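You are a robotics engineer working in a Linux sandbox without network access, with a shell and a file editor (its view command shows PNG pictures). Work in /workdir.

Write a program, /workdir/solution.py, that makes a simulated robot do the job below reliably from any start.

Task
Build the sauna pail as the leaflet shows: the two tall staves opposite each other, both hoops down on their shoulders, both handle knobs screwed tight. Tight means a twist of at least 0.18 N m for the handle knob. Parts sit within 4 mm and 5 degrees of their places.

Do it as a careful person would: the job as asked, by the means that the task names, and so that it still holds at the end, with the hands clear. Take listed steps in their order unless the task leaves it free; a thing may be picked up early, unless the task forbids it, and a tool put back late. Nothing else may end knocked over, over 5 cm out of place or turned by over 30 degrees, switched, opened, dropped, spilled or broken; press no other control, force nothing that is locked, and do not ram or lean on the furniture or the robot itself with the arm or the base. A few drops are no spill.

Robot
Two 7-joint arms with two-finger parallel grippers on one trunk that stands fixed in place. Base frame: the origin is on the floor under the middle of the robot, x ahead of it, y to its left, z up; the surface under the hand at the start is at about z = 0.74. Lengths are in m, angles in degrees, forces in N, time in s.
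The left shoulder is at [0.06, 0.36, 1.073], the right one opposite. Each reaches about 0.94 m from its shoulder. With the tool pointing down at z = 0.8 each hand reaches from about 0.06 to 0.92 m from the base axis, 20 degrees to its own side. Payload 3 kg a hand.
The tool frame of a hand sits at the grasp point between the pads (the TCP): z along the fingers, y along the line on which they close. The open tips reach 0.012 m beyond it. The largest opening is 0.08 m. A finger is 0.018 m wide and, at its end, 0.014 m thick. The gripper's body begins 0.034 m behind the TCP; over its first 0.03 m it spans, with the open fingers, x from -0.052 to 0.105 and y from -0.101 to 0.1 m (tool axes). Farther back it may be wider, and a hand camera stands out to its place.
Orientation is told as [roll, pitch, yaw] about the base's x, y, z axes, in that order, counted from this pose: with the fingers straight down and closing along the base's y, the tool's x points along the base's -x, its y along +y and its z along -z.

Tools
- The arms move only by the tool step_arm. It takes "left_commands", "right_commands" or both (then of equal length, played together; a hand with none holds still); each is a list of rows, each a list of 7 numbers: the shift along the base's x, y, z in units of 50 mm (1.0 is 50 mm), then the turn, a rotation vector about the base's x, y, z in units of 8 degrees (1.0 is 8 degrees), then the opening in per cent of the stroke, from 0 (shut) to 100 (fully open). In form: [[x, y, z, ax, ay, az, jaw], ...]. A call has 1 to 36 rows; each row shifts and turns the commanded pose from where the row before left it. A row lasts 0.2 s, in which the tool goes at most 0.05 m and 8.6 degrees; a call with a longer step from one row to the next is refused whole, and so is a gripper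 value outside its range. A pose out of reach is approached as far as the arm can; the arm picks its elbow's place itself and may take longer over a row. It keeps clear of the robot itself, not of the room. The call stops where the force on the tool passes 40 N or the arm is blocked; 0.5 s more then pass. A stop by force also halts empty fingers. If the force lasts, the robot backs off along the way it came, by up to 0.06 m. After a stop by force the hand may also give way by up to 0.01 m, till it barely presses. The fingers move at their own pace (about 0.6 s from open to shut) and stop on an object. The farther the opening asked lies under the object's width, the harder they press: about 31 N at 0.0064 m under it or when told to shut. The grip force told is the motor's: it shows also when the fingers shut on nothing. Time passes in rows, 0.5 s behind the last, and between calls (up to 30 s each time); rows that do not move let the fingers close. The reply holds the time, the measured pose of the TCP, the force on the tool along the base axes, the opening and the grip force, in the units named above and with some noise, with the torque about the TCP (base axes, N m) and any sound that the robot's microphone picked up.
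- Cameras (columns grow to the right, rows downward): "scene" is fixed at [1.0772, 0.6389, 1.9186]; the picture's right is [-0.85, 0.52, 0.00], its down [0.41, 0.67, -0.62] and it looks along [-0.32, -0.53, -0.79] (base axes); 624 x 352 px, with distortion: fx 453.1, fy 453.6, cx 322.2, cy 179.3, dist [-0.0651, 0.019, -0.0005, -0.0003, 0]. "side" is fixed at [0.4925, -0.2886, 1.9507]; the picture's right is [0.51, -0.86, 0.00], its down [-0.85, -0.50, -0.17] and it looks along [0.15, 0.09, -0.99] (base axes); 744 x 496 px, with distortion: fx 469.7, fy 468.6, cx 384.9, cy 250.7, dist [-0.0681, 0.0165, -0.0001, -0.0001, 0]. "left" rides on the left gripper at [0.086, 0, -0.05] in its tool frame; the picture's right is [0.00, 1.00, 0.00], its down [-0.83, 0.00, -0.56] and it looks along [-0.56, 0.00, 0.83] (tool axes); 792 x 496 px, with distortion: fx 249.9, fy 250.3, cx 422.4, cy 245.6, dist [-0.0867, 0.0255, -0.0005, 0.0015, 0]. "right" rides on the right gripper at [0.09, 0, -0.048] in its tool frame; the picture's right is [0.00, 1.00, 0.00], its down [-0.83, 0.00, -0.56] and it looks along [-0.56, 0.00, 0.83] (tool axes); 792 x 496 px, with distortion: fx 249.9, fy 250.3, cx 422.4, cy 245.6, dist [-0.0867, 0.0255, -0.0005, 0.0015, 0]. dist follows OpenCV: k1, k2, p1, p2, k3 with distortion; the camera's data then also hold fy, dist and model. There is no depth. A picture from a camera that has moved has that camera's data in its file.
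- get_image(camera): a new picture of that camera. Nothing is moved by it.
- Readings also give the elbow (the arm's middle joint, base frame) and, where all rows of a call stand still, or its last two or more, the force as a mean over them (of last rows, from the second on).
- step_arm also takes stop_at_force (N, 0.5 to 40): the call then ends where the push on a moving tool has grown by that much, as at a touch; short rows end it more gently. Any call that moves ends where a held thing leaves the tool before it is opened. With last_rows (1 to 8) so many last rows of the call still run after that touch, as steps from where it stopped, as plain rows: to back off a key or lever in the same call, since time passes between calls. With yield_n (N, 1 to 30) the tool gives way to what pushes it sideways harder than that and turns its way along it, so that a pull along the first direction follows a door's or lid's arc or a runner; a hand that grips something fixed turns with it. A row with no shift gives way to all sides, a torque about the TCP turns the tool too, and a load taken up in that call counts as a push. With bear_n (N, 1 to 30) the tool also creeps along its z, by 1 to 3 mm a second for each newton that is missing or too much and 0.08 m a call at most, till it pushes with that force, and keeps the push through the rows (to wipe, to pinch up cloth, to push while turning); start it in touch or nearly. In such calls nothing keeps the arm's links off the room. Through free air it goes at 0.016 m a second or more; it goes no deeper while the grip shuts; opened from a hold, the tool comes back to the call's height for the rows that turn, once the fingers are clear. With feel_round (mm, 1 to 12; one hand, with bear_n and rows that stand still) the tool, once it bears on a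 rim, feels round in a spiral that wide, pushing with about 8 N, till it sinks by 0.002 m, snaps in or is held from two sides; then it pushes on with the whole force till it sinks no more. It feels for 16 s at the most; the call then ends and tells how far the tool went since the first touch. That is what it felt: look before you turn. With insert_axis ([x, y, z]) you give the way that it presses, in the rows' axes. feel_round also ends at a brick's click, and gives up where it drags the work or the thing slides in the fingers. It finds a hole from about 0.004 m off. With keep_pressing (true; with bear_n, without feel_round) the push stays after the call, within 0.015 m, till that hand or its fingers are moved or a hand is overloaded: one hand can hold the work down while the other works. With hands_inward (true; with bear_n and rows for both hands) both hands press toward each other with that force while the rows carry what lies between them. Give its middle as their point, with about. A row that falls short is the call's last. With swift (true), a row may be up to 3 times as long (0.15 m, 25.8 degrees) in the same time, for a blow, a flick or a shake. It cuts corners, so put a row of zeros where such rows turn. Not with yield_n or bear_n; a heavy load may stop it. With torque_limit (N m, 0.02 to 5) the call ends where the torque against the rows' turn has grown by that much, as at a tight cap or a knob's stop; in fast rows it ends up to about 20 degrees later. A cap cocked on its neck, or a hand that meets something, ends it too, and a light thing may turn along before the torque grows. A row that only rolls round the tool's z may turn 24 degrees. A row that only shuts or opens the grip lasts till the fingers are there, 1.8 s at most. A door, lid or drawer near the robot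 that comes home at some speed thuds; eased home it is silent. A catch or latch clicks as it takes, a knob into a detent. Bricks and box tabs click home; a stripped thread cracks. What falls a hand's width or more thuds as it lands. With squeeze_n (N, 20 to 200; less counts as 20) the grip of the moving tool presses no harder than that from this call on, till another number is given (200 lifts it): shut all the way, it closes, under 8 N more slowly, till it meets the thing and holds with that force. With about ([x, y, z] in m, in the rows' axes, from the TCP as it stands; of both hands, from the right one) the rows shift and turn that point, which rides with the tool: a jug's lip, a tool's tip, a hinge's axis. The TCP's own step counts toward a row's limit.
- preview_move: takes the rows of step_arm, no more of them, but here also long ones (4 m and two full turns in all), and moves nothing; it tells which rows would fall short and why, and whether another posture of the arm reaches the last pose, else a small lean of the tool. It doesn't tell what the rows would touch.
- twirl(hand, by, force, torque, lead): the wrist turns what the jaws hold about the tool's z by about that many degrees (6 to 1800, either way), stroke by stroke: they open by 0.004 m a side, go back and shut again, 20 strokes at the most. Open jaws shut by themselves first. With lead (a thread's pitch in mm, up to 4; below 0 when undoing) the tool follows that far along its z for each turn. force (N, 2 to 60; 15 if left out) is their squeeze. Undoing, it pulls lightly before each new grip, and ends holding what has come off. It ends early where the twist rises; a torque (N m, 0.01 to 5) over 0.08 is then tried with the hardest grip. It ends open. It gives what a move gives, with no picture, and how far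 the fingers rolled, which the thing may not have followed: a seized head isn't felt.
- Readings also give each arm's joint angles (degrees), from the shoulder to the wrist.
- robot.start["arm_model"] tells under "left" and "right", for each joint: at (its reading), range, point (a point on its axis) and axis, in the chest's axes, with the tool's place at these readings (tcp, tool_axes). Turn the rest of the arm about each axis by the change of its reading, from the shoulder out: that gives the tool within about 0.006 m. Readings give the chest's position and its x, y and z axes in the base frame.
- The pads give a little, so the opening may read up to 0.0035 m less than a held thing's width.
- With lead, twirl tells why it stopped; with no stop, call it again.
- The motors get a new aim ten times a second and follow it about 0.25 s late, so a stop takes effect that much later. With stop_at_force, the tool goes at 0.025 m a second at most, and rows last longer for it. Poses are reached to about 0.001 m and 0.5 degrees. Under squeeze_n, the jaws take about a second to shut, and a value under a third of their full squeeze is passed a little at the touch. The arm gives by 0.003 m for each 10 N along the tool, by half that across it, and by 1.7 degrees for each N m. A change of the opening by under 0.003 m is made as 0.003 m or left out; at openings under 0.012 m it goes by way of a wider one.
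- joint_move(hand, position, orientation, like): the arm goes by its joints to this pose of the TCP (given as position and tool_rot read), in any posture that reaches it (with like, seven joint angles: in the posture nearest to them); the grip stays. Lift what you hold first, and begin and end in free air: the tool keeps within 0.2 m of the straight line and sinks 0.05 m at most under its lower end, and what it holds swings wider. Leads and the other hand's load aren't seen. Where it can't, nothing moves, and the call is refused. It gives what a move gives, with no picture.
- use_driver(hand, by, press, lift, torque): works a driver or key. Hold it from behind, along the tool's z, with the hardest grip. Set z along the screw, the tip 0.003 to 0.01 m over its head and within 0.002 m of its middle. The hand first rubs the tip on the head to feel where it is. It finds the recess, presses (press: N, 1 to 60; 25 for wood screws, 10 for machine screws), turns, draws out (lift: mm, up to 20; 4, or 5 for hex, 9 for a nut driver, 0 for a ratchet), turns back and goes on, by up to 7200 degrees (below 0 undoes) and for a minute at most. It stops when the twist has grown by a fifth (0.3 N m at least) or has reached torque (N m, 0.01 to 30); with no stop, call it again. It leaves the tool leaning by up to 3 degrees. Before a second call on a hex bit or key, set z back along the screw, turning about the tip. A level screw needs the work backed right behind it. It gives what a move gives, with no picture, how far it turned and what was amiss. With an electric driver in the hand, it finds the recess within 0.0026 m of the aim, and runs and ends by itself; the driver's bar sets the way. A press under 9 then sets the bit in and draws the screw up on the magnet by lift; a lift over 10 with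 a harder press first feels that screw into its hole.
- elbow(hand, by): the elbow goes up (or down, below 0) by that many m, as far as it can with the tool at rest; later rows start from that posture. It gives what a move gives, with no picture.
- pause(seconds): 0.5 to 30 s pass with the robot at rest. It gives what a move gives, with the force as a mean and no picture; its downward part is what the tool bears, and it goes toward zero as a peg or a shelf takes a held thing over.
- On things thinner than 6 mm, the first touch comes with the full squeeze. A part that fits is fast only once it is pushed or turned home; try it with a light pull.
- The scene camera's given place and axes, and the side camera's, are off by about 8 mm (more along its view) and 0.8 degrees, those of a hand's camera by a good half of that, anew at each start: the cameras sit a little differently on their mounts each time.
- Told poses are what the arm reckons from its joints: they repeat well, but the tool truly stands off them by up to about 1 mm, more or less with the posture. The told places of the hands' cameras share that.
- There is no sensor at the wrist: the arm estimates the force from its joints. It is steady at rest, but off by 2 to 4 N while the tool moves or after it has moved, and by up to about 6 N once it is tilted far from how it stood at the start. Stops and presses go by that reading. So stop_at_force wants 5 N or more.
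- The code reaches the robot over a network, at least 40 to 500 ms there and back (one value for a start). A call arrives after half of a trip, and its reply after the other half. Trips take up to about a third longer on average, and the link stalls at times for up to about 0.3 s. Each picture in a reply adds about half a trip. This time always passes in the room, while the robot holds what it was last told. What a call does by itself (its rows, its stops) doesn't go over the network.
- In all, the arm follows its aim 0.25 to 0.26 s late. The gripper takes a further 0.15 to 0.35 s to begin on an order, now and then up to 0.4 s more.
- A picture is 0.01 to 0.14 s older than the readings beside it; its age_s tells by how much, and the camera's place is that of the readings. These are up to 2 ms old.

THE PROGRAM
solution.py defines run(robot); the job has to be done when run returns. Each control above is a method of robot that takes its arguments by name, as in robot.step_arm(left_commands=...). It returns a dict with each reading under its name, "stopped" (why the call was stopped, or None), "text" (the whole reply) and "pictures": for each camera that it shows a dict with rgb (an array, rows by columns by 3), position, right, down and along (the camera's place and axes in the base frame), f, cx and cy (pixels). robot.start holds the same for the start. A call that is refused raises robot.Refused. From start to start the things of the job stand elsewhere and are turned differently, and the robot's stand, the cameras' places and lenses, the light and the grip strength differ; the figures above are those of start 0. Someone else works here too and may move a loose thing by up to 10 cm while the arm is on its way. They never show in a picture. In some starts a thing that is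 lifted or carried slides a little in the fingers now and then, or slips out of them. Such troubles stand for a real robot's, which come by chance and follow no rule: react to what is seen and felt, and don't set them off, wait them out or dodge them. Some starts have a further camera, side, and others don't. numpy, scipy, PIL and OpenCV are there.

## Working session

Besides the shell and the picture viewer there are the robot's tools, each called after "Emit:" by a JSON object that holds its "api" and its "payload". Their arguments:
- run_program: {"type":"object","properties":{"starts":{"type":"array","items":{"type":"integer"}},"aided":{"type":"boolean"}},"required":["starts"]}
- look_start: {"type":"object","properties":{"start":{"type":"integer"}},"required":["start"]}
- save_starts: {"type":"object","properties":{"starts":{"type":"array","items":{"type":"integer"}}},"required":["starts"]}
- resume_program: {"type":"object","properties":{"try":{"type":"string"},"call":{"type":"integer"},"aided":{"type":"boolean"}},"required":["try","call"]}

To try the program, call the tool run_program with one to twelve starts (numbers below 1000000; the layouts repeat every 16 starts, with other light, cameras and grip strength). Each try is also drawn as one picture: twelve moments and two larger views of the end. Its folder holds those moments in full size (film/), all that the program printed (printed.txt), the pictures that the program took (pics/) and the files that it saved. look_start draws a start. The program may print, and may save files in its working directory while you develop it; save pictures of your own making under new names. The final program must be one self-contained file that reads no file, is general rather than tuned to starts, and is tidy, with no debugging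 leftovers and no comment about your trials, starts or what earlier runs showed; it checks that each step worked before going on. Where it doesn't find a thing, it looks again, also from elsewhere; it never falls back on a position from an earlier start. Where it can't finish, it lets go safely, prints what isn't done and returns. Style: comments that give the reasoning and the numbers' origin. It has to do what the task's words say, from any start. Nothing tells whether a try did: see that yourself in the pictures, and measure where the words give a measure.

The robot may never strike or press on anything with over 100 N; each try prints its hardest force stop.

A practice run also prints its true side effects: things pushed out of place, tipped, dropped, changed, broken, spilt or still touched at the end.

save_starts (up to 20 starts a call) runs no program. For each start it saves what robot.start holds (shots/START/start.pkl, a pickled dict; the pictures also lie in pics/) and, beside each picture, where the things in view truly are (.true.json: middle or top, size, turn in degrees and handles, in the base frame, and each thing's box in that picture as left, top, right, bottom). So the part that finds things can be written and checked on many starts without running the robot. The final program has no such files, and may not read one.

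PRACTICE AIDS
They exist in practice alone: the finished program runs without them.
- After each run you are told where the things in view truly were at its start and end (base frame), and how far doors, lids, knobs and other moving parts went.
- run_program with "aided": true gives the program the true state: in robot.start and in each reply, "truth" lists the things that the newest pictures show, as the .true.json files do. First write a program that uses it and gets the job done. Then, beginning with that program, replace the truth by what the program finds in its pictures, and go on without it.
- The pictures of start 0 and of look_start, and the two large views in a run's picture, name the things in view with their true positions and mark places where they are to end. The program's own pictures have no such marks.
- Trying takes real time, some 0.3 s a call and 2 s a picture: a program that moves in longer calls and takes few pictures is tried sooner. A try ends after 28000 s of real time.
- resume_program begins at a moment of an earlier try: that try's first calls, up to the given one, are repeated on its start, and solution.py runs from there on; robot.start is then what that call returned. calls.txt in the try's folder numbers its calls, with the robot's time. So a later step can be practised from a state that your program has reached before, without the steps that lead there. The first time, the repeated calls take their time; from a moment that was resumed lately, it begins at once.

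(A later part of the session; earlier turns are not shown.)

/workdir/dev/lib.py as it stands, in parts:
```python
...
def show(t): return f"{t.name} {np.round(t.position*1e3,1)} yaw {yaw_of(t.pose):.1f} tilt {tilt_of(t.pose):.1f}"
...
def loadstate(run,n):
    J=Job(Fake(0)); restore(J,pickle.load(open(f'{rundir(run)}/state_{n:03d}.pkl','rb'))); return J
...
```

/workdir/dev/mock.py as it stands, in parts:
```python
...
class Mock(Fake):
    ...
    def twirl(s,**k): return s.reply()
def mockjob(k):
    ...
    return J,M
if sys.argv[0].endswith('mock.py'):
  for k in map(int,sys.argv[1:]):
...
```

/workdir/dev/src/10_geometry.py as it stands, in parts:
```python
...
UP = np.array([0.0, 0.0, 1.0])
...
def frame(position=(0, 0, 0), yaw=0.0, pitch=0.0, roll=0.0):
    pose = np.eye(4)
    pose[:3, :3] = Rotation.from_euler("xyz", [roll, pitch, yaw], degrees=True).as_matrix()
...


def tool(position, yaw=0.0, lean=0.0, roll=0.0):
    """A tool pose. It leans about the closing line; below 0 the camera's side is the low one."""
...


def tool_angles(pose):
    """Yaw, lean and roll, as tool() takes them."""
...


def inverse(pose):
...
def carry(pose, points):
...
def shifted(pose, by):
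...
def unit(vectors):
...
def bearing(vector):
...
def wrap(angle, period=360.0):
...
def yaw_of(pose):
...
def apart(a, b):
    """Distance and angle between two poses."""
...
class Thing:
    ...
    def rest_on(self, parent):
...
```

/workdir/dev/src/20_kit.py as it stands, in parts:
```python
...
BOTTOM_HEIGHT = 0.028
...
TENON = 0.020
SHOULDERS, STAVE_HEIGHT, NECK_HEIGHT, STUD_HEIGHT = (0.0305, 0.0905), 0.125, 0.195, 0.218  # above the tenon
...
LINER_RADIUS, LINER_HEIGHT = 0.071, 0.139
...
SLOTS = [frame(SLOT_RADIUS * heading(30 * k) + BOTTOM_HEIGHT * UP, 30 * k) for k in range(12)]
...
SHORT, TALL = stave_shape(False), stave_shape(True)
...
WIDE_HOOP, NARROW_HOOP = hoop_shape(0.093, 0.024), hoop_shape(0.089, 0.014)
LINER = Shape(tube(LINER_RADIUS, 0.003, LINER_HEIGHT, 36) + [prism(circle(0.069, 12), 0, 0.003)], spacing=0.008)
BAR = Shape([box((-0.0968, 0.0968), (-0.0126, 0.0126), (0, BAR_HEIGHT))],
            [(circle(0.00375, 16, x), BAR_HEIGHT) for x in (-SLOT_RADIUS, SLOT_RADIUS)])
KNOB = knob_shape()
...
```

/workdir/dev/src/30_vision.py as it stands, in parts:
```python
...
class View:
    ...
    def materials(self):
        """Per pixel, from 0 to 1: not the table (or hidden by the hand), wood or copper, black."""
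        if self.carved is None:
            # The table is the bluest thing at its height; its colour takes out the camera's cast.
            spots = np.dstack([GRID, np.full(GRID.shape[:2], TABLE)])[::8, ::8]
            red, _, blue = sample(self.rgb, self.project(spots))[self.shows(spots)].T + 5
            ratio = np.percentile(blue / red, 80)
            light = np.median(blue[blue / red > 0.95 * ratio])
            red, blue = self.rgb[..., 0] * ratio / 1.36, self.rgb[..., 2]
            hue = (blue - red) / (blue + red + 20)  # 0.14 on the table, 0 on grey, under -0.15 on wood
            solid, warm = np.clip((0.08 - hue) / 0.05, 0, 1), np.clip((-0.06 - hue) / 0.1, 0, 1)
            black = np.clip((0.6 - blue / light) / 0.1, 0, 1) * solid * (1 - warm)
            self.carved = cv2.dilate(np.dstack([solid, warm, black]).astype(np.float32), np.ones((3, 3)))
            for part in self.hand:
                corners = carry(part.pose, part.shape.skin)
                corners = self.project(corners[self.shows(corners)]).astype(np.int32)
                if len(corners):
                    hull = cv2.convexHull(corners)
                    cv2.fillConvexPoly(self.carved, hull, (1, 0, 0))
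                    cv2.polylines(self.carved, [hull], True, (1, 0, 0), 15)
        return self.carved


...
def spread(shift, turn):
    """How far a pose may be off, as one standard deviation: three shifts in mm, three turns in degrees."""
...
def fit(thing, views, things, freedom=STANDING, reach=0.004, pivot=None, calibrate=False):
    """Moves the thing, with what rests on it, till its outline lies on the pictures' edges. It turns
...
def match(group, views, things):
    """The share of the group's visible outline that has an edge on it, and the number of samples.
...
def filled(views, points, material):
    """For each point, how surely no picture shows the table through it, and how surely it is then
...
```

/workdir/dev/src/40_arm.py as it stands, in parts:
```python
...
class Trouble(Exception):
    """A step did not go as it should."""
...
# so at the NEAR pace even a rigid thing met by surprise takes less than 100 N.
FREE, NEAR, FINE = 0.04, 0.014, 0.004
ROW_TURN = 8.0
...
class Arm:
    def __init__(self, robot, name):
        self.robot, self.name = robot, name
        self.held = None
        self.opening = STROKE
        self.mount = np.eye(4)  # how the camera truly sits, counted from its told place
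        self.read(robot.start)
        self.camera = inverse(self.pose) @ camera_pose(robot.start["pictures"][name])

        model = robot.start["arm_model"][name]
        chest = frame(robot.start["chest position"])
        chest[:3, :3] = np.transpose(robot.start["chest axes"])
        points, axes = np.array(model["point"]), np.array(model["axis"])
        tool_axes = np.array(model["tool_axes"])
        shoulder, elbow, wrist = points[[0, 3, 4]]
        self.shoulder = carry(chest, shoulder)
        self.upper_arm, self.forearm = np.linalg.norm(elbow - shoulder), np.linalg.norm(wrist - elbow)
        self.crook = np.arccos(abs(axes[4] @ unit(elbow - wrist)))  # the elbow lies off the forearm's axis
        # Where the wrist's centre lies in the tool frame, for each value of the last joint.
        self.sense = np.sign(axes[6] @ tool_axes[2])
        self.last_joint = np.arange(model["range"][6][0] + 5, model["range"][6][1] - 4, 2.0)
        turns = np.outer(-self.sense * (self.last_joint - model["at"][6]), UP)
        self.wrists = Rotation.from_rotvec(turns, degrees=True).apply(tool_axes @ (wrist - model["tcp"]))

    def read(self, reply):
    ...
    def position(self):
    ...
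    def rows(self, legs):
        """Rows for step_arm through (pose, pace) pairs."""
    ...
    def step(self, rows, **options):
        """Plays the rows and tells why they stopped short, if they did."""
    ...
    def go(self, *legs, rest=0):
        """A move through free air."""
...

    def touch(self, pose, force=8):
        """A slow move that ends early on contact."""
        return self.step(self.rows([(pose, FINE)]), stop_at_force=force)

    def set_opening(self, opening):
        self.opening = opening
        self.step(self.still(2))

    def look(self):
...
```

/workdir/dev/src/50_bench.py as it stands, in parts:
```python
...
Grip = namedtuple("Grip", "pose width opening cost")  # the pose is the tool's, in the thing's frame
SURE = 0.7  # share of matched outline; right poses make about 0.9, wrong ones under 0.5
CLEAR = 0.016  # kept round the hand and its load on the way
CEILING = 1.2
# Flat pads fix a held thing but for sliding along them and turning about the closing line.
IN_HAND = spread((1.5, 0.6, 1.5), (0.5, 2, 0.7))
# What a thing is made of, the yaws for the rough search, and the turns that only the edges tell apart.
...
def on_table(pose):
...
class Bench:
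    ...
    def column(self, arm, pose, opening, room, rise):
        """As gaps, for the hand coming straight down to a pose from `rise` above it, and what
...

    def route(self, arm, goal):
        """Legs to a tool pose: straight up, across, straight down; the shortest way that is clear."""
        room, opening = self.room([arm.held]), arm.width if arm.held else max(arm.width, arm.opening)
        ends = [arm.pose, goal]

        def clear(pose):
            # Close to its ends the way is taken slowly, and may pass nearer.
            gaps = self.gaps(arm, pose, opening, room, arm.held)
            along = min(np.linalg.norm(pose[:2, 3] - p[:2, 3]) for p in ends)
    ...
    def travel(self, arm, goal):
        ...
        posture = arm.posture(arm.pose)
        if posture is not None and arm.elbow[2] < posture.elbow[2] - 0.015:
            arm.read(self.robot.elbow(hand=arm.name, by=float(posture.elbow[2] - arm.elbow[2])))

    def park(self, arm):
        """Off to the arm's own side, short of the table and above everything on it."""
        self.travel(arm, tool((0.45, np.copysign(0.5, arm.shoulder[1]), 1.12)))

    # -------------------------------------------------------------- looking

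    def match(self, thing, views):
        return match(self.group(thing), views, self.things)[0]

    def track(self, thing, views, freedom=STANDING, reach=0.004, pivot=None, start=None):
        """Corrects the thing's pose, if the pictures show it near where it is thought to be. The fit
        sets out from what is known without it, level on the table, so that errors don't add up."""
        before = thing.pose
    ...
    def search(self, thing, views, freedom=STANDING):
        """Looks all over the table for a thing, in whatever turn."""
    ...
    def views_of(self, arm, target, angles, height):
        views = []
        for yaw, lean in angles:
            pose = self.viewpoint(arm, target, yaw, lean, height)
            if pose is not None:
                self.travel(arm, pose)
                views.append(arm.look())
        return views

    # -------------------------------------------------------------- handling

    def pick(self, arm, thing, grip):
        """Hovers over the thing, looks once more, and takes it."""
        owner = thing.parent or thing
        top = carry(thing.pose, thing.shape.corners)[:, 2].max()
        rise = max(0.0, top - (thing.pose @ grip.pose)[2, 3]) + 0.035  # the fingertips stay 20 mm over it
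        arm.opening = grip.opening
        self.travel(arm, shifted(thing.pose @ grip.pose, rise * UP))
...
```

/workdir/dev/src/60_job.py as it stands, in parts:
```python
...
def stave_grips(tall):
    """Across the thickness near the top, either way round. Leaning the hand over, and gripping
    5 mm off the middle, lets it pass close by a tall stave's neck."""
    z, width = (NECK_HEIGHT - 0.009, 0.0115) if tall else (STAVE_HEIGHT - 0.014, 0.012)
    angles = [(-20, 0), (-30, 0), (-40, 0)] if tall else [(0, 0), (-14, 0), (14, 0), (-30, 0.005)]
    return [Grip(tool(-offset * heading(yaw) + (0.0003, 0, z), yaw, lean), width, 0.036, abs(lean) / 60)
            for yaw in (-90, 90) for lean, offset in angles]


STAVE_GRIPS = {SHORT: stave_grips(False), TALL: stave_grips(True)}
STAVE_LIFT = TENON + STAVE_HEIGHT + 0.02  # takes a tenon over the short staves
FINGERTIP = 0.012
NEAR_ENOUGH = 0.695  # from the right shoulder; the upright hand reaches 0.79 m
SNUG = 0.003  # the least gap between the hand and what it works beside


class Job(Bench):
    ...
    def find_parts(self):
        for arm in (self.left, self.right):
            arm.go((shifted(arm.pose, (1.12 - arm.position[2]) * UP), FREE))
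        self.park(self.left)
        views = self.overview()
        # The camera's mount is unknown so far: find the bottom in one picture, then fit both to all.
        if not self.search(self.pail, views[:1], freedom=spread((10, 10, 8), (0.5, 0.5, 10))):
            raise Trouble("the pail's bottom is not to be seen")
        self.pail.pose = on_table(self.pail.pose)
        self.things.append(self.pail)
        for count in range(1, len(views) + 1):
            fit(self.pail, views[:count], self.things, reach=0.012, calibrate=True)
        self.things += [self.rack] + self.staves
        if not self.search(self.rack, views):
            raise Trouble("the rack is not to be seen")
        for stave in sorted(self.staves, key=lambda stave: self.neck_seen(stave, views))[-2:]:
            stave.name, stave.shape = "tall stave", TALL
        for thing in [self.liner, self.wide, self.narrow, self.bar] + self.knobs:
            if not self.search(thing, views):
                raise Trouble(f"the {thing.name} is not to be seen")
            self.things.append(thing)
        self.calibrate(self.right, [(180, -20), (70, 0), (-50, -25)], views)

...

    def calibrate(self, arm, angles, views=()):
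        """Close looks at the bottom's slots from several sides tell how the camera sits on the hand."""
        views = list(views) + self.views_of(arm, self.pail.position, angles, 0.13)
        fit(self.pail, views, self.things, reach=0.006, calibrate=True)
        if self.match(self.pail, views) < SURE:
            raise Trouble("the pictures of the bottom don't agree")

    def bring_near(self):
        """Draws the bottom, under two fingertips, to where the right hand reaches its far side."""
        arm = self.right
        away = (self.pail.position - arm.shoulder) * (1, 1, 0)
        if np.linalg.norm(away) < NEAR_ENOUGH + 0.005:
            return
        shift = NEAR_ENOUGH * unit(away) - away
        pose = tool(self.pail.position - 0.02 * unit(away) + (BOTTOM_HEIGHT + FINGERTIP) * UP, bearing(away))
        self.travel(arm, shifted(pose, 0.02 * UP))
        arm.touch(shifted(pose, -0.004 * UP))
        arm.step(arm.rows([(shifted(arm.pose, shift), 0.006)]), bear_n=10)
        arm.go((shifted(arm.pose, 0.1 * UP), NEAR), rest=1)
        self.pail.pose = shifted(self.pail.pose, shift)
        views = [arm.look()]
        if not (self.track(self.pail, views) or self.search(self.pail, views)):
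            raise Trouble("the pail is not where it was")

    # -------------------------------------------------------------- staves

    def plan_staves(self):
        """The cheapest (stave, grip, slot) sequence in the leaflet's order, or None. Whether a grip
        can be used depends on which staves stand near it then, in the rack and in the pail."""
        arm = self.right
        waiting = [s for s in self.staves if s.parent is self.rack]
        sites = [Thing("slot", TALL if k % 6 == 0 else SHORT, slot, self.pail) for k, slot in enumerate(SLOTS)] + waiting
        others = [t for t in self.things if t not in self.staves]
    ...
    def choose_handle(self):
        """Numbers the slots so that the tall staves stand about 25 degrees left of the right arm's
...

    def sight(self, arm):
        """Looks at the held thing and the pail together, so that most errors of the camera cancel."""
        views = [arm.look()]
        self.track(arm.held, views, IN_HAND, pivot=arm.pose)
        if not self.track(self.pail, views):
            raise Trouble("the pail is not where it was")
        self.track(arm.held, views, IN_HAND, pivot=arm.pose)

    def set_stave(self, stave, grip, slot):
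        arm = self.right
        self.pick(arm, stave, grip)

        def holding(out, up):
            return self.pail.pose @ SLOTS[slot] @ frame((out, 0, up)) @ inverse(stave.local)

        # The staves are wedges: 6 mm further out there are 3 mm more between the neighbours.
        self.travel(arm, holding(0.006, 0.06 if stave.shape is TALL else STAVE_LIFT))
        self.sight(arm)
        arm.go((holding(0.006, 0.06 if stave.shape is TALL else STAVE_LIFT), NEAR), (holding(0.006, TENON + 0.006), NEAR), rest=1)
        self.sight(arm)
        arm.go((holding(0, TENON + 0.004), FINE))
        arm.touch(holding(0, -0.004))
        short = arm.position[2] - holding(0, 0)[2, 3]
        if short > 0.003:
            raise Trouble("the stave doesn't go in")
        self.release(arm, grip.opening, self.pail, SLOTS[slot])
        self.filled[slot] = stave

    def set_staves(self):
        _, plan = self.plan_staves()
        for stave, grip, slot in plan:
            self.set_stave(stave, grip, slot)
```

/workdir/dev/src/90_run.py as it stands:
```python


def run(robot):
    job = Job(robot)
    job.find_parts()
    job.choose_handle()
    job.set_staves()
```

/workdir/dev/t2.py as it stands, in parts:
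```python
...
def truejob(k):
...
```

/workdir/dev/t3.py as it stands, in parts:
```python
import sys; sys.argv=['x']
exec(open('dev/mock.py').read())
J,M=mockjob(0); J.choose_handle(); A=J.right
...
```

View /workdir/v/a.png

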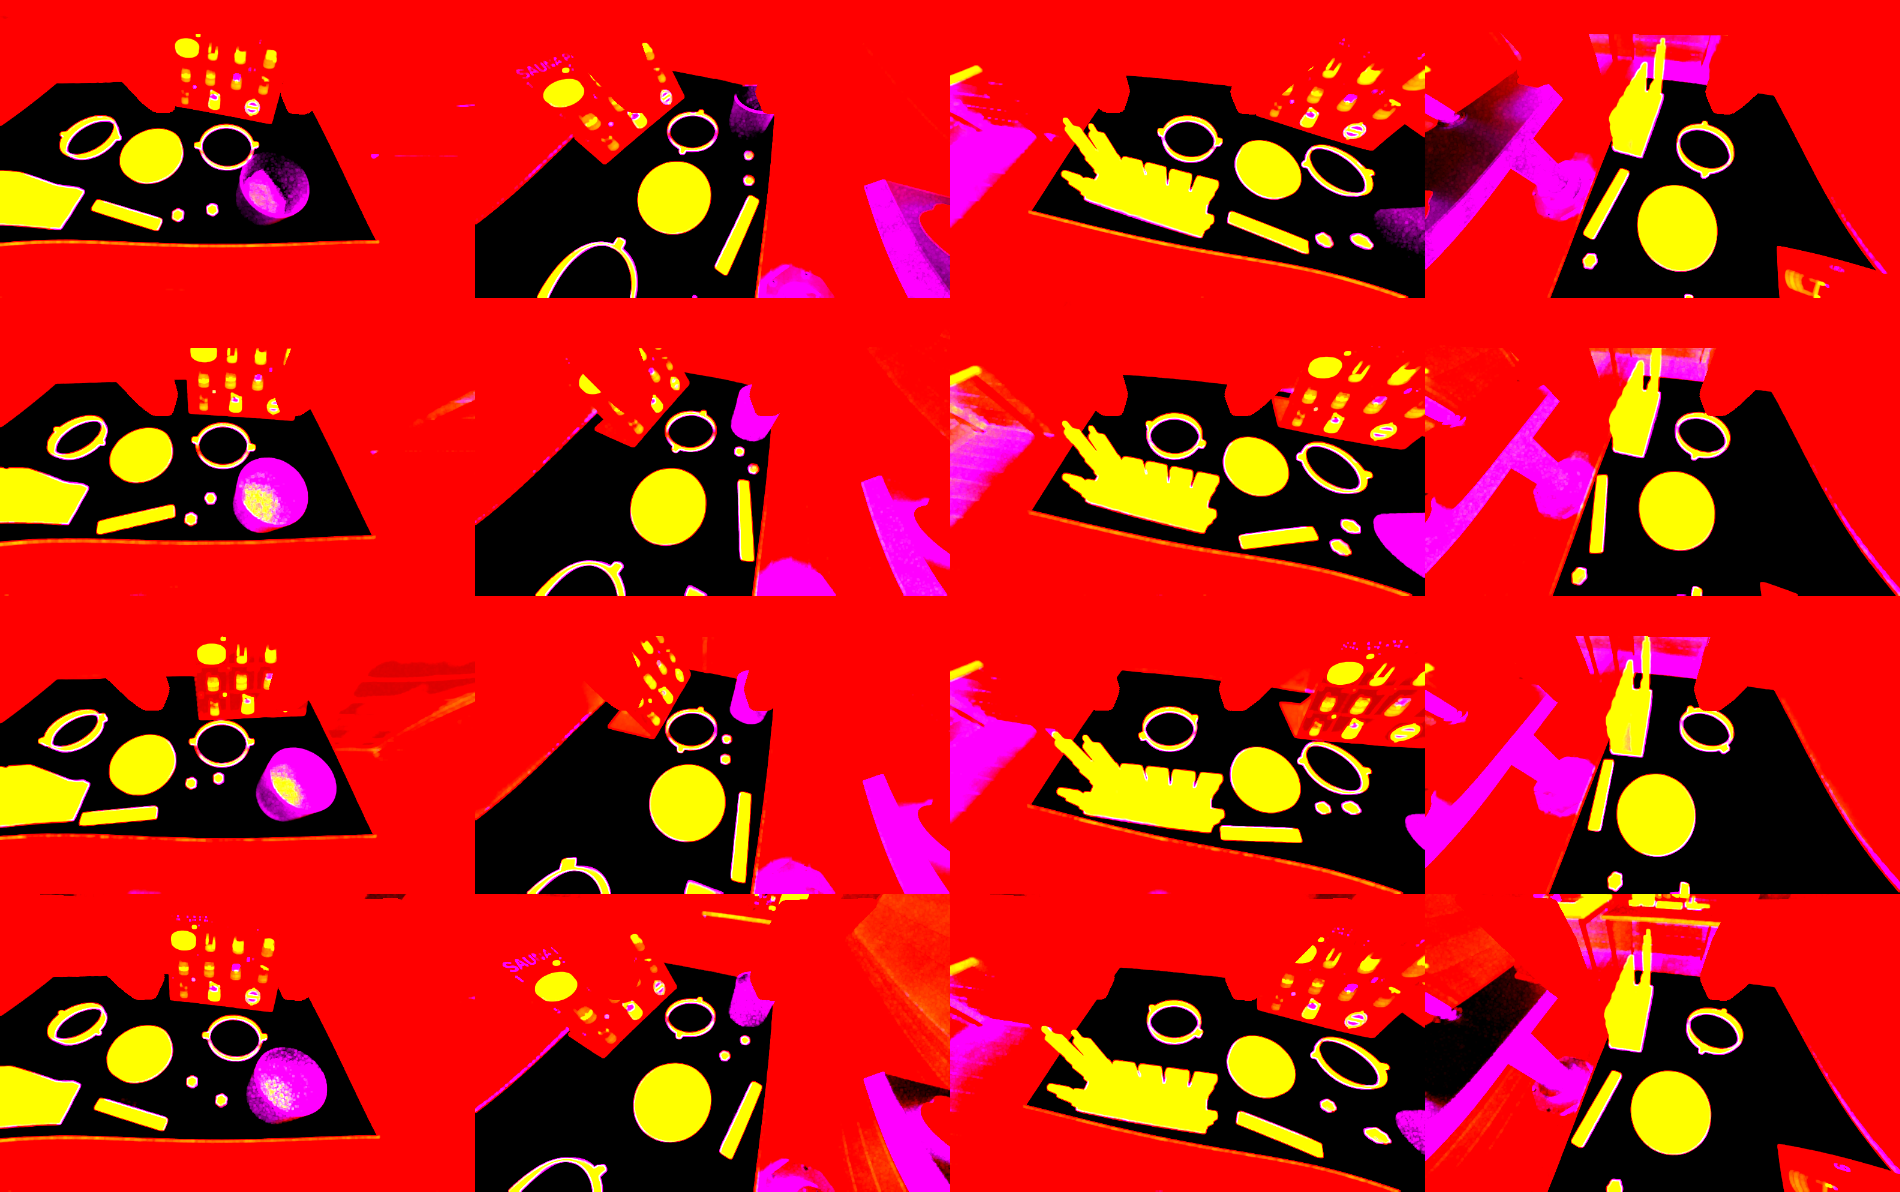

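```bash
cd /workdir && python - <<'E'
p='dev/src/30_vision.py'; s=open(p).read()
a=s.index("            solid, warm = np.clip((0.08 - hue)"); b=s.index("            self.carved = cv2.dilate")
s=s[:a]+'''            warm, dark = np.clip((-0.06 - hue) / 0.1, 0, 1), np.clip((0.55 - blue / light) / 0.15, 0, 1)
            solid, black = np.maximum(np.clip((0.08 - hue) / 0.05, 0, 1), dark), dark * (1 - warm)
'''+s[b:]
open(p,'w').write(s)

p='dev/src/40_arm.py'; s=open(p).read()
s=s.replace('''        self.held = None
''','''        self.held = None
        self.grasp = None  # the held thing's pose in the tool frame, as it was taken or as it last slid
''')
s=s.replace('''        self.mount = np.eye(4)  # how''','''        self.calibrated = False
        self.mount = np.eye(4)  # how''')
a=s.index('    def touch('); b=s.index('    def set_opening')
s=s[:a]+'''    def touch(self, *poses):
        """A slow move that ends early on contact: at 8 N, twice the force reading's error."""
        return self.step(self.rows([(pose, FINE) for pose in poses]), stop_at_force=8)

'''+s[b:]
s=s.replace("FREE, NEAR, FINE = 0.04, 0.014, 0.004","FREE, NEAR, FINE = 0.04, 0.014, 0.005")
open(p,'w').write(s)

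p='dev/src/50_bench.py'; s=open(p).read()
s=s.replace("CEILING = 1.2\n","SNUG = 0.003  # the least gap between the hand and what it works beside\nCEILING = 1.25\n")
s=s.replace("IN_HAND = spread((1.5, 0.6, 1.5), (0.5, 2, 0.7))","IN_HAND = spread((1, 1, 1), (0.7, 1, 1))\nSLID = spread((5, 1, 5), (0.7, 8, 1))")
s=s.replace('''    def route(self, arm, goal):''','''    def effort(self, arm, thing, pose, grip, rise=0.05):
        """What it costs to have the hand at this grip on a thing at that pose; infinite if it can't be."""
        gaps, cost = self.column(arm, pose @ grip.pose, grip.opening, self.room([thing]), rise)
        if gaps is None or gaps[:-1].min() < SNUG or gaps[-1] < 0.0005:
            return np.inf
        return cost + grip.cost + SNUG / gaps[:-1].min()

    def route(self, arm, goal):''')
a=s.index('    def park('); b=s.index('    # -------------------------------------------------------------- looking')
s=s[:a]+'''    def park(self, arm):
        """Off to the arm's own side, short of the table and above everything on it."""
        pose = tool((0.45, np.copysign(0.5, arm.shoulder[1]), 1.12))
        if apart(arm.pose, pose)[0] > 0.02:
            self.travel(arm, pose)

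'''+s[b:]
a=s.index('    # -------------------------------------------------------------- handling')
s=s[:a]+'''    def confirm(self, arm, thing, views):
        """Makes sure of a thing's place before the hand comes nearer. If someone has moved it, it
        is sought, and the step has to be planned anew."""
        if not self.track(thing, views):
            self.search(thing, views)
            raise Trouble(f"the {thing.name} is not where it was")

    def follow(self, arm, views):
        """Corrects the pose of the held thing in the fingers."""
        if not self.track(arm.held, views, IN_HAND, pivot=arm.pose, start=arm.pose @ arm.grasp):
            self.track(arm.held, views, SLID, reach=0.01, pivot=arm.pose, start=arm.pose @ arm.grasp)

    # -------------------------------------------------------------- handling

    def pick(self, arm, thing, grip):
        """Hovers over the thing, looks once more, and takes it."""
        top = carry(thing.pose, thing.shape.corners)[:, 2].max()
        rise = max(0.0, top - (thing.pose @ grip.pose)[2, 3]) + 0.035  # the fingertips stay 20 mm over it
        arm.opening = grip.opening
        self.travel(arm, shifted(thing.pose @ grip.pose, rise * UP))
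        self.confirm(arm, thing.parent or thing, [arm.look()])
        pose = thing.pose @ grip.pose
        arm.go((shifted(pose, rise * UP), NEAR), (pose, 0.01))
        arm.set_opening(0.0)
        if abs(arm.width - grip.width) > 0.003:
            raise Trouble(f"missed the {thing.name}")
        arm.held, arm.grip, arm.grasp = thing, grip, inverse(grip.pose)
        thing.parent, thing.local = arm, arm.grasp

    def release(self, arm, parent=None, local=None):
        thing, arm.held = arm.held, None
        thing.rest_on(parent)
        if local is not None:
            thing.local = local
        arm.set_opening(arm.grip.opening)

    def put_down(self, arm, pose):
        """Sets the held thing on the table."""
        self.travel(arm, shifted(pose, 0.02 * UP) @ inverse(arm.held.local))
        self.follow(arm, [arm.look()])
        arm.touch(shifted(pose, -0.002 * UP) @ inverse(arm.held.local))
        self.release(arm, None, pose)

    def free_places(self, thing):
        """Poses for a thing between the others on the table, those nearest to its own first."""
        room, whole = self.room([thing]), self.room()
        steps = np.arange(-0.16, 0.17, 0.02)
        for x, y, turn in sorted(itertools.product(steps, steps, range(-90, 90, 15)),
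                                 key=lambda move: np.linalg.norm(np.divide(move, (0.05, 0.05, 45)))):
            pose = shifted(on_table(thing.pose), (x, y, 0)) @ frame(yaw=turn)
            corners = carry(pose, thing.shape.corners)[:, :2]
            if ((corners > whole.low[:, :2].min(axis=0)) & (corners < whole.high[:, :2].max(axis=0))).all():
                if room.gaps([(thing.shape, pose)]).min() > CLEAR:
                    yield pose
'''
open(p,'w').write(s)

p='dev/src/60_job.py'; s=open(p).read()
s=s.replace("SNUG = 0.003  # the least gap between the hand and what it works beside\n","")
s=s.replace('''    z, width = (NECK_HEIGHT - 0.009, 0.0115) if tall else (STAVE_HEIGHT - 0.014, 0.012)''','''    x, z, width = (-0.0004, NECK_HEIGHT - 0.009, 0.010) if tall else (0.0006, STAVE_HEIGHT - 0.014, 0.012)''').replace("(0.0003, 0, z)","(x, 0, z)")
s=s.replace('''STAVE_GRIPS = {''','''def ear_grips(radius, z, leans):
    """The camera is over the hoop's middle, and the hand leans outward."""
    return [Grip(frame(yaw=ear) @ tool((radius, 0, z), 0, lean), 0.0136, 0.04, abs(lean - leans[0]) / 30)
            for ear in (0, 180) for lean in leans]


def wall_grips(radius, z, turns, leans):
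    """One finger inside a round wall and one outside."""
    return [Grip(frame(yaw=turn) @ tool((radius, 0, z), yaw, lean), 0.0025, 0.03, abs(lean) / 60)
            for turn in turns for yaw in (-90, 90) for lean in leans]


PAST_EARS = [turn for turn in range(0, 360, 15) if abs(wrap(turn, 180)) > 20]
GRIPS = {WIDE_HOOP: ear_grips(0.108, 0.017, (37, 45)),
         NARROW_HOOP: ear_grips(0.0995, 0.0135, (0, 10)),
         LINER: wall_grips(LINER_RADIUS - 0.0015, LINER_HEIGHT - 0.001, range(0, 360, 30), [0]),
         BAR: [Grip(frame(yaw=yaw) @ tool((x, 0, 0.0135 + abs(lean) / 12000), 0, lean), 0.0252, 0.045, abs(x) / 0.05 + abs(lean) / 40)
               for yaw in (0, 180) for x in (0, -0.03, 0.03, -0.06, 0.06) for lean in (0, -25, 25)],
         KNOB: [Grip(tool((0, 0, 0.015), yaw), 0.0279, 0.05, 0) for yaw in range(0, 360, 60)]}
SPARE_GRIPS = {WIDE_HOOP: wall_grips(0.092, 0.017, PAST_EARS, (0, -30, 30)),
               NARROW_HOOP: wall_grips(0.088, 0.016, PAST_EARS, (0, -30, 30))}
STAVE_GRIPS = {''')
a=s.index('    def calibrate('); b=s.index('    def bring_near')
s=s[:a]+'''    def calibrate(self, arm, thing, angles, views=()):
        """Close looks at a thing's slots from several sides tell how the camera sits on the hand."""
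        views = list(views) + self.views_of(arm, thing.position, angles, 0.13)
        for reach in (0.015, 0.005):
            thing.pose = on_table(thing.pose)
            fit(thing, views, self.things, reach=reach, calibrate=True)
        if self.match(thing, views) < SURE:
            raise Trouble(f"the pictures of the {thing.name} don't agree")
        arm.calibrated = True

    def use(self, arm):
        self.park(self.left if arm is self.right else self.right)
        if not arm.calibrated:
            self.calibrate(arm, self.rack, [(0, 0), (90, -15), (-90, -15), (-170, 0)])

'''+s[b:]
s=s.replace("self.calibrate(self.right, [(180","self.calibrate(self.right, self.pail, [(180")
a=s.index('    def bring_near'); b=s.index('    # -------------------------------------------------------------- staves')
s=s[:a]+'''    def bring_near(self):
        """Draws the bottom, under two fingertips, to where the right hand reaches its far side."""
        arm = self.right
        away = (self.pail.position - arm.shoulder) * (1, 1, 0)
        if np.linalg.norm(away) < NEAR_ENOUGH + 0.005:
            return
        shift = NEAR_ENOUGH * unit(away) - away
        back = np.clip(np.linalg.norm(away) - 0.75, 0.01, 0.06)
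        pose = tool(self.pail.position - back * unit(away) + (BOTTOM_HEIGHT + FINGERTIP) * UP, bearing(away))
        arm.opening = 0.06
        self.travel(arm, shifted(pose, 0.025 * UP))
        self.confirm(arm, self.pail, [arm.look()])
        arm.touch(shifted(pose, -0.004 * UP))
        arm.step(arm.rows([(shifted(arm.pose, shift), 0.006)]), bear_n=10)
        self.pail.pose = shifted(self.pail.pose, shift)
        arm.go((shifted(arm.pose, 0.1 * UP), NEAR), rest=1)
        self.confirm(arm, self.pail, [arm.look()])

'''+s[b:]
a=s.index('    def sight(')
s=s[:a]+'''    def set_stave(self, stave, grip, slot):
        arm = self.right
        self.pick(arm, stave, grip)
        # The staves are wedges: 6 mm further out there are 3 mm more between the neighbours.
        self.lower(arm, SLOTS[slot], [(0.006, 0, 0.06 if stave.shape is TALL else STAVE_LIFT), (0.006, 0, TENON + 0.006)])
        self.release(arm, self.pail, SLOTS[slot])
        self.filled[slot] = stave

    def set_staves(self):
        while len(self.filled) < 12:
            self.attempt(self.next_stave)

    def next_stave(self):
        if not self.filled:
            self.bring_near()
            self.choose_handle()
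        _, plan = self.plan_staves()
        if plan is None:
            raise Trouble("the staves are out of reach")
        self.set_stave(*plan[0])

    # -------------------------------------------------------------- putting parts on

    def sight(self, arm):
        """Looks at the held thing and the pail together, so that most errors of the camera cancel."""
        views = [arm.look()]
        self.follow(arm, views)
        self.confirm(arm, self.pail, views)

    def lower(self, arm, seat, stops):
        """Brings the held thing down onto its seat in the pail. It looks at each stop, which is an
        offset from the seat, and then goes exactly over the next one before it sinks."""

        def holding(offset):
            return self.pail.pose @ seat @ frame(offset) @ inverse(arm.held.local)

        self.travel(arm, holding(stops[0]))
        for here, there in zip(stops, stops[1:] + [(0, 0, -0.003)]):
            self.sight(arm)
            arm.touch(holding((*there[:2], here[2])), holding(there))
            if arm.position[2] > holding(there)[2, 3] + 0.006:
                raise Trouble(f"the {arm.held.name} is caught")
        self.sight(arm)

    def fetch(self, thing, seats, rise):
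        """Takes the thing with a grip that suits one of its seats, too. Gives the arm and that seat.
        Where no such grip can be had as it lies, it is first laid down elsewhere."""
        arms = (self.right, self.left)
        ways = [(self.effort(arm, thing, self.pail.pose @ seat, grip, rise) + (arm is self.left), arm, grip, seat)
                for arm, grip, seat in itertools.product(arms, GRIPS[thing.shape], seats)]
        ways = sorted((way for way in ways if way[0] < np.inf), key=lambda way: way[0])

        def cheapest(ways, pose):
            best = np.inf, None
            for way in ways:
                if way[0] < best[0]:
                    best = min(best, (way[0] + self.effort(way[1], thing, pose, way[2]), way[1:]), key=lambda b: b[0])
            return best[1]

        if ways and cheapest(ways, thing.pose) is None:
            spares = [(self.effort(arm, thing, thing.pose, grip), arm, grip)
                      for arm in arms for grip in SPARE_GRIPS.get(thing.shape, GRIPS[thing.shape])]
            spares = sorted((way for way in spares if way[0] < np.inf), key=lambda way: way[0])
            for pose in self.free_places(thing) if spares else []:
                # With a margin, as it won't lie exactly there.
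                if all(cheapest(ways, shifted(pose, (x, 0, 0))) for x in (0.01, 0)) and cheapest(spares, pose):
                    arm, grip = cheapest(spares, pose)
                    self.use(arm)
                    self.pick(arm, thing, grip)
                    self.put_down(arm, pose)
                    break
        if cheapest(ways, thing.pose) is None:
            raise Trouble(f"the {thing.name} is out of reach")
        arm, grip, seat = cheapest(ways, thing.pose)
        self.use(arm)
        self.pick(arm, thing, grip)
        return arm, seat

    def install(self, thing, level, yaws, heights):
        """Seats a thing at that level over the bottom. On the way it stops at the given heights."""
        seats = [frame((BOTTOM_HEIGHT + level) * UP, yaw) for yaw in yaws]
        arm, seat = self.fetch(thing, seats, heights[0] - level)
        self.lower(arm, seat, [(0, 0, height - level) for height in heights])
        self.release(arm, self.pail, seat)

    def set_hoop(self, hoop):
        if hoop is self.wide:
            self.install(hoop, SHOULDERS[0], (-90, 90), [STUD_HEIGHT + 0.02, STAVE_HEIGHT + 0.01, SHOULDERS[1] + 0.005, SHOULDERS[1] - 0.015])
        else:
            self.install(hoop, SHOULDERS[1], (-90, 90), [STUD_HEIGHT + 0.02, NECK_HEIGHT + 0.005, NECK_HEIGHT - 0.015, STAVE_HEIGHT + 0.005])

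    def set_liner(self):
        self.install(self.liner, 0, range(0, 360, 30), [STUD_HEIGHT + 0.02, NECK_HEIGHT + 0.005, STAVE_HEIGHT + 0.005, STAVE_HEIGHT - 0.03])

    def set_bar(self):
        self.install(self.bar, NECK_HEIGHT, (0, 180), [STUD_HEIGHT + 0.02, STUD_HEIGHT + 0.005])

    def set_knob(self, knob, slot):
        seats = [SLOTS[slot] @ frame((STUD_HEIGHT - 0.002) * UP, yaw) for yaw in range(0, 360, 60)]
        arm, seat = self.fetch(knob, seats, 0.03)
        self.lower(arm, seat, [(0, 0, 0.025), (0, 0, 0.007)])
        reply = arm.read(self.robot.twirl(hand=arm.name, by=1800, force=15, torque=0.25, lead=1.0))
        self.release(arm, self.pail)

    def attempt(self, step, *arguments):
        for tries_left in range(2, -1, -1):
            try:
                return step(*arguments)
            except Trouble:
                if not tries_left or self.left.held or self.right.held:
                    raise
'''
open(p,'w').write(s)
open('dev/src/90_run.py','w').write('''
    def build(self):
        if not self.things:
            self.find_parts()
        self.set_staves()
        for hoop in (self.wide, self.narrow):
            if hoop.parent is not self.pail:
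                self.attempt(self.set_hoop, hoop)
        if self.liner.parent is not self.pail:
            self.attempt(self.set_liner)
        if self.bar.parent is not self.pail:
            self.attempt(self.set_bar)
        for knob, slot in zip(self.knobs, (6, 0)):
            if knob.parent is not self.pail:
                self.attempt(self.set_knob, knob, slot)
        self.park(self.right)


def run(robot):
    Job(robot).build()
''')
p='dev/mock.py'; s=open(p).read()
a=s.index("if sys.argv[0]")
s=s[:a]+'''def mockreal(k,run=9):
    J0=truejob(k); import os
    f=f'runs/{run:03d}_start{k}/state_018.pkl'; S=loadstate((run,k),18) if os.path.exists(f) else loadstate(8,18)
    J,M=mockjob(k)
    for a,b in zip([J.bar]+J.knobs,[S.bar]+S.knobs): a.pose=on_table(b.pose); J.things.append(a)
    def cal(self,arm,thing,angles,views=()): print('   calibration views',len(self.views_of(arm,thing.position,angles,0.13))); arm.calibrated=True
    Job.calibrate=cal; J.right.calibrated=True
    return J,M
if sys.argv[0].endswith('mock.py'):
  quick='q' in sys.argv
  old=Bench.pick
  def pk(self,arm,thing,grip):
      if thing.shape not in (SHORT,TALL): print(f'  t={self.robot.t:.0f} cpu={time.time()-t:.0f} pick',arm.name,show(thing),np.round(grip.pose[:3,3],3),np.round(tool_angles(thing.pose@grip.pose)))
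      return old(self,arm,thing,grip)
  Bench.pick=pk
  for k in [int(a) for a in sys.argv[1:] if a!='q']:
    J,M=mockreal(k); t=time.time()
    try:
        if quick:
            J.bring_near(); J.choose_handle()
            for s,g,j in J.plan_staves()[1]: s.parent,s.local=J.pail,SLOTS[j]; J.filled[j]=s
        J.build(); r='ok'
    except Trouble as e: r='TROUBLE '+str(e)
    print(k,r,f'phi0={yaw_of(J.pail.pose):.0f} t={M.t:.0f} calls={M.n} pics={M.pics} cpu={time.time()-t:.0f} swivel={M.maxsw:.0f}')
'''
open(p,'w').write(s)
E
timeout 550 python dev/mock.py q 0 1 4 6 7 13
```

```text
   calibration views 4
  t=40 cpu=2 pick left wide hoop [805.  55. 740.] yaw -88.0 tilt 0.0 [-0.108  0.     0.017] [92. 37.  0.]
  t=80 cpu=5 pick right narrow hoop [ 819. -458.  740.] yaw -91.0 tilt 0.0 [0.1   0.    0.014] [-91.   0.   0.]
0 TROUBLE the liner is out of reach phi0=34 t=106 calls=32 pics=18 cpu=8 swivel=20
   calibration views 4
  t=27 cpu=2 pick left wide hoop [866. 105. 740.] yaw -55.0 tilt 0.0 [-0.108  0.     0.017] [125.  37.   0.]
  t=73 cpu=2 pick right narrow hoop [ 810. -450.  740.] yaw -90.0 tilt 0.0 [0.1   0.    0.014] [-90.   0.   0.]
1 TROUBLE the liner is out of reach phi0=41 t=105 calls=30 pics=16 cpu=7 swivel=18
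   calibration views 4
  t=41 cpu=3 pick left wide hoop [808.  86. 740.] yaw -95.0 tilt 0.0 [-0.108  0.     0.017] [85. 37.  0.]
  t=80 cpu=4 pick right narrow hoop [ 825. -454.  740.] yaw -91.0 tilt 0.0 [0.1   0.    0.014] [-91.   0.   0.]
4 TROUBLE the liner is out of reach phi0=16 t=112 calls=33 pics=18 cpu=8 swivel=18
   calibration views 4
  t=26 cpu=3 pick left wide hoop [898.  94. 740.] yaw -84.0 tilt 0.0 [-0.08  -0.046  0.017] [ 36. -30.   0.]
  t=43 cpu=3 pick left wide hoop [898.  94. 740.] yaw -69.0 tilt 0.0 [-0.108  0.     0.017] [111.  37.   0.]
  t=78 cpu=4 pick right narrow hoop [ 810. -467.  740.] yaw -90.0 tilt 0.0 [0.1   0.    0.014] [-90.   0.   0.]
6 TROUBLE the liner is out of reach phi0=23 t=109 calls=34 pics=18 cpu=8 swivel=17
   calibration views 4
  t=42 cpu=3 pick left wide hoop [853.  84. 740.] yaw -106.0 tilt 0.0 [-0.046 -0.08   0.017] [44.  0.  0.]
  t=58 cpu=3 pick left wide hoop [853.  84. 740.] yaw -76.0 tilt 0.0 [-0.108  0.     0.017] [104.  37.   0.]
  t=92 cpu=4 pick right narrow hoop [ 816. -454.  740.] yaw -100.0 tilt 0.0 [0.1   0.    0.014] [-100.    0.    0.]
7 TROUBLE the liner is out of reach phi0=14 t=124 calls=38 pics=20 cpu=8 swivel=17
   calibration views 4
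  t=39 cpu=3 pick left wide hoop [890.  91. 740.] yaw -115.0 tilt 0.0 [-0.024 -0.089  0.017] [ 50. -30.  -0.]
  t=62 cpu=3 pick right wide hoop [890.  91. 740.] yaw -145.0 tilt 0.0 [0.108 0.    0.017] [-145.   37.    0.]
  t=95 cpu=5 pick right narrow hoop [ 827. -496.  740.] yaw -92.0 tilt 0.0 [-0.044 -0.076  0.016] [-122.    0.    0.]
  t=118 cpu=7 pick right narrow hoop [ 807. -496.  740.] yaw -92.0 tilt 0.0 [0.1   0.    0.014] [-92.   0.   0.]
13 TROUBLE the liner is out of reach phi0=19 t=146 calls=45 pics=22 cpu=9 swivel=17
```

```bash
cd /workdir && sed -i 's/LINER_HEIGHT - 0.001, range/LINER_HEIGHT + 0.001, range/' dev/src/60_job.py && (timeout 550 python dev/mock.py q 0 1 4 > /tmp/o1 2>&1 & timeout 550 python dev/mock.py q 6 7 13 >/tmp/o2 2>&1; wait; cat /tmp/o1 /tmp/o2 | grep -v -e 'hoop' -e calib)
```

```text
  t=106 cpu=8 pick right liner [ 632. -595.  740.] yaw -89.0 tilt 0.0 [0.035 0.06  0.14 ] [-119.    0.    0.]
0 TROUBLE the handle bar is out of reach phi0=34 t=137 calls=41 pics=24 cpu=10 swivel=20
  t=105 cpu=5 pick right liner [ 631. -617.  740.] yaw -85.0 tilt 0.0 [-0.035  0.06   0.14 ] [-55.   0.   0.]
  t=144 cpu=7 pick right handle bar [ 571.7 -182.3  740. ] yaw 96.7 tilt 0.0 [0.06  0.    0.016] [97. 25.  0.]
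  t=173 cpu=10 pick right knob [ 663.7 -364.7  740. ] yaw 52.1 tilt 0.0 [0.    0.    0.015] [52.  0.  0.]
  t=199 cpu=13 pick right knob [ 678.1 -442.6  740. ] yaw 1.6 tilt 0.0 [0.    0.    0.015] [2. 0. 0.]
1 ok phi0=41 t=226 calls=66 pics=34 cpu=21 swivel=18
  t=112 cpu=7 pick right liner [ 619. -553.  740.] yaw -85.0 tilt 0.0 [ 0.035 -0.06   0.14 ] [125.   0.   0.]
  t=144 cpu=10 pick right handle bar [ 573.3 -198.1  740. ] yaw 91.9 tilt 0.0 [0.06  0.    0.016] [92. 25. -0.]
  t=168 cpu=15 pick right knob [ 635.5 -372.5  740. ] yaw 15.7 tilt 0.0 [0.    0.    0.015] [16.  0.  0.]
  t=195 cpu=20 pick right knob [ 569.6 -358.2  740. ] yaw 15.9 tilt 0.0 [0.    0.    0.015] [16.  0.  0.]
4 ok phi0=16 t=227 calls=67 pics=36 cpu=30 swivel=18
  t=109 cpu=7 pick right liner [ 627. -584.  740.] yaw -85.0 tilt 0.0 [0.    0.069 0.14 ] [-85.   0.   0.]
  t=149 cpu=9 pick right handle bar [ 561.7 -218.6  740. ] yaw 87.5 tilt 0.0 [-0.06   0.     0.016] [-93.  25.   0.]
  t=183 cpu=11 pick right knob [ 684.  -430.3  740. ] yaw 17.1 tilt 0.0 [0.    0.    0.015] [137.   0.   0.]
  t=206 cpu=16 pick right knob [ 582.7 -410.1  740. ] yaw 23.5 tilt 0.0 [0.    0.    0.015] [83.  0.  0.]
6 ok phi0=23 t=235 calls=71 pics=36 cpu=20 swivel=17
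  t=124 cpu=7 pick right liner [ 613. -550.  740.] yaw -86.0 tilt 0.0 [-0.035 -0.06   0.14 ] [-116.    0.    0.]
7 TROUBLE the handle bar is out of reach phi0=14 t=161 calls=48 pics=26 cpu=12 swivel=17
  t=146 cpu=8 pick right liner [ 627. -589.  740.] yaw -83.0 tilt 0.0 [0.06  0.035 0.14 ] [37.  0.  0.]
  t=178 cpu=10 pick right handle bar [ 577.6 -219.1  740. ] yaw 76.9 tilt 0.0 [-0.06   0.     0.014] [-103.    0.    0.]
  t=216 cpu=16 pick right knob [ 664.1 -371.9  740. ] yaw 4.8 tilt 0.0 [0.    0.    0.015] [65.  0.  0.]
  t=240 cpu=20 pick right knob [ 613.8 -453.1  740. ] yaw -7.4 tilt 0.0 [0.    0.    0.015] [53.  0.  0.]
13 ok phi0=19 t=266 calls=80 pics=40 cpu=25 swivel=17
```

```bash
cd /workdir && python - <<'E'
p='dev/src/60_job.py'; s=open(p).read()
a=s.index("         BAR: [Grip("); b=s.index("         KNOB: [Grip(")
s=s[:a]+"         BAR: bar_grips((0, -0.03, 0.03, -0.06, 0.06), (0, -20, 20, 40)),\n"+s[b:]
s=s.replace("NARROW_HOOP: wall_grips(0.088, 0.016, PAST_EARS, (0, -30, 30))}","NARROW_HOOP: wall_grips(0.088, 0.016, PAST_EARS, (0, -30, 30)),\n               BAR: bar_grips((0, -0.045, 0.045, -0.088, 0.088), (0, -30, 30, 45))}")
s=s.replace('''PAST_EARS = [''','''def bar_grips(offsets, leans):
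    """Across the width; towards an end where the pail leaves no room for the hand in the middle."""
    return [Grip(frame(yaw=yaw) @ tool((x, 0, 0.016 if lean else 0.0135), 0, lean), 0.0252, 0.045, abs(x) / 0.05 + abs(lean) / 40)
            for yaw in (0, 180) for x in offsets for lean in leans]


PAST_EARS = [''')
open(p,'w').write(s)
E
(timeout 550 python dev/mock.py q 0 2 3 5 8 > /tmp/o1 2>&1 & timeout 550 python dev/mock.py q 7 9 10 11 12 14 15 >/tmp/o2 2>&1; wait; cat /tmp/o1 /tmp/o2 | grep -v -e 'knob' -e liner -e calib)
```

```text
  t=40 cpu=2 pick left wide hoop [805.  55. 740.] yaw -88.0 tilt 0.0 [-0.108  0.     0.017] [92. 37.  0.]
  t=80 cpu=6 pick right narrow hoop [ 819. -458.  740.] yaw -91.0 tilt 0.0 [0.1   0.    0.014] [-91.   0.   0.]
  t=137 cpu=13 pick right handle bar [ 564.4 -178.4  740. ] yaw 93.2 tilt 0.0 [-0.088  0.     0.016] [ 93. -30.  -0.]
  t=156 cpu=15 pick right handle bar [ 584.4 -198.4  740. ] yaw 78.2 tilt 0.0 [-0.06   0.     0.016] [ 78. -20.   0.]
0 ok phi0=34 t=221 calls=70 pics=38 cpu=29 swivel=20
  t=27 cpu=2 pick left wide hoop [809.  50. 740.] yaw -88.0 tilt 0.0 [-0.108  0.     0.017] [92. 37.  0.]
  t=66 cpu=4 pick right narrow hoop [ 820. -444.  740.] yaw -85.0 tilt 0.0 [0.1   0.    0.014] [-85.   0.   0.]
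  t=122 cpu=8 pick right handle bar [ 564.4 -178.4  740. ] yaw 93.2 tilt 0.0 [0.06  0.    0.016] [93. 20.  0.]
2 ok phi0=31 t=196 calls=60 pics=34 cpu=22 swivel=20
  t=28 cpu=2 pick left wide hoop [858.  74. 740.] yaw -58.0 tilt 0.0 [-0.108  0.     0.017] [122.  37.   0.]
  t=68 cpu=5 pick right narrow hoop [ 810. -431.  740.] yaw -91.0 tilt 0.0 [0.1   0.    0.014] [-91.   0.   0.]
  t=135 cpu=11 pick right handle bar [ 564.4 -178.4  740. ] yaw 93.2 tilt 0.0 [0.06  0.    0.016] [93. 20.  0.]
3 ok phi0=29 t=219 calls=63 pics=34 cpu=25 swivel=23
  t=40 cpu=2 pick left wide hoop [853.  38. 740.] yaw -92.0 tilt 0.0 [-0.046 -0.08   0.017] [-122.    0.    0.]
  t=52 cpu=2 pick left wide hoop [853.  38. 740.] yaw -77.0 tilt 0.0 [-0.108  0.     0.017] [103.  37.  -0.]
5 TROUBLE no clear way for the left arm phi0=33 t=65 calls=22 pics=9 cpu=11 swivel=16
  t=41 cpu=2 pick left wide hoop [850.  70. 740.] yaw -52.0 tilt 0.0 [-0.108  0.     0.017] [128.  37.  -0.]
8 TROUBLE no clear way for the left arm phi0=33 t=55 calls=16 pics=7 cpu=12 swivel=20
  t=42 cpu=3 pick left wide hoop [853.  84. 740.] yaw -106.0 tilt 0.0 [-0.046 -0.08   0.017] [44.  0.  0.]
  t=58 cpu=3 pick left wide hoop [853.  84. 740.] yaw -76.0 tilt 0.0 [-0.108  0.     0.017] [104.  37.   0.]
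  t=92 cpu=4 pick right narrow hoop [ 816. -454.  740.] yaw -100.0 tilt 0.0 [0.1   0.    0.014] [-100.    0.    0.]
  t=161 cpu=11 pick right handle bar [ 572.6 -224.4  740. ] yaw 103.6 tilt 0.0 [0.06  0.    0.016] [104.  40.  -0.]
7 ok phi0=14 t=237 calls=71 pics=38 cpu=25 swivel=17
  t=40 cpu=3 pick left wide hoop [803.  60. 740.] yaw -70.0 tilt 0.0 [-0.108  0.     0.017] [110.  37.  -0.]
  t=79 cpu=3 pick right narrow hoop [ 810. -489.  740.] yaw -86.0 tilt 0.0 [0.1   0.    0.014] [-86.   0.   0.]
  t=148 cpu=7 pick right handle bar [ 564.4 -178.4  740. ] yaw 93.2 tilt 0.0 [0.06  0.    0.014] [93.  0.  0.]
9 ok phi0=21 t=220 calls=67 pics=36 cpu=21 swivel=18
  t=41 cpu=3 pick left wide hoop [848.  83. 740.] yaw -97.0 tilt 0.0 [-0.065 -0.065  0.017] [38.  0.  0.]
  t=57 cpu=3 pick left wide hoop [848.  83. 740.] yaw -82.0 tilt 0.0 [-0.108  0.     0.017] [98. 37.  0.]
  t=91 cpu=3 pick right narrow hoop [ 810. -450.  740.] yaw -90.0 tilt 0.0 [0.1   0.    0.014] [-90.   0.   0.]
  t=155 cpu=10 pick right handle bar [ 564.4 -178.4  740. ] yaw 93.2 tilt 0.0 [0.03  0.    0.016] [93. 20.  0.]
10 ok phi0=16 t=228 calls=70 pics=38 cpu=25 swivel=19
  t=26 cpu=2 pick left wide hoop [829.  77. 740.] yaw -67.0 tilt 0.0 [-0.108  0.     0.017] [113.  37.  -0.]
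  t=66 cpu=6 pick right narrow hoop [ 810. -450.  740.] yaw -90.0 tilt 0.0 [0.1   0.    0.014] [-90.   0.   0.]
11 TROUBLE the handle bar is out of reach phi0=34 t=127 calls=38 pics=22 cpu=12 swivel=18
  t=40 cpu=2 pick left wide hoop [819. 128. 740.] yaw -88.0 tilt 0.0 [-0.108  0.     0.017] [92. 37.  0.]
12 TROUBLE no clear way for the left arm phi0=33 t=53 calls=16 pics=7 cpu=12 swivel=16
  t=27 cpu=3 pick left wide hoop [889.  76. 740.] yaw -93.0 tilt 0.0 [-0.024 -0.089  0.017] [72.  0.  0.]
  t=44 cpu=3 pick left wide hoop [869.  76. 740.] yaw -78.0 tilt 0.0 [-0.108  0.     0.017] [102.  37.   0.]
  t=77 cpu=4 pick right narrow hoop [ 826. -444.  740.] yaw -83.0 tilt 0.0 [-0.    -0.088  0.016] [97.  0.  0.]
  t=92 cpu=5 pick right narrow hoop [ 826. -444.  740.] yaw -98.0 tilt 0.0 [0.1   0.    0.014] [-98.   0.   0.]
  t=159 cpu=12 pick right handle bar [ 564.4 -178.4  740. ] yaw 93.2 tilt 0.0 [0.06  0.    0.016] [93. 20.  0.]
14 ok phi0=22 t=235 calls=72 pics=38 cpu=25 swivel=16
  t=27 cpu=2 pick left wide hoop [857.  65. 740.] yaw -122.0 tilt 0.0 [-0.    -0.092  0.017] [58.  0.  0.]
  t=43 cpu=2 pick left wide hoop [857.  85. 740.] yaw -137.0 tilt 0.0 [0.108 0.    0.017] [-137.   37.    0.]
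  t=81 cpu=3 pick right narrow hoop [ 810. -450.  740.] yaw -90.0 tilt 0.0 [0.1   0.    0.014] [-90.   0.   0.]
  t=156 cpu=10 pick right handle bar [ 564.4 -178.4  740. ] yaw 93.2 tilt 0.0 [0.06  0.    0.014] [93.  0.  0.]
15 ok phi0=30 t=236 calls=70 pics=36 cpu=22 swivel=20
```

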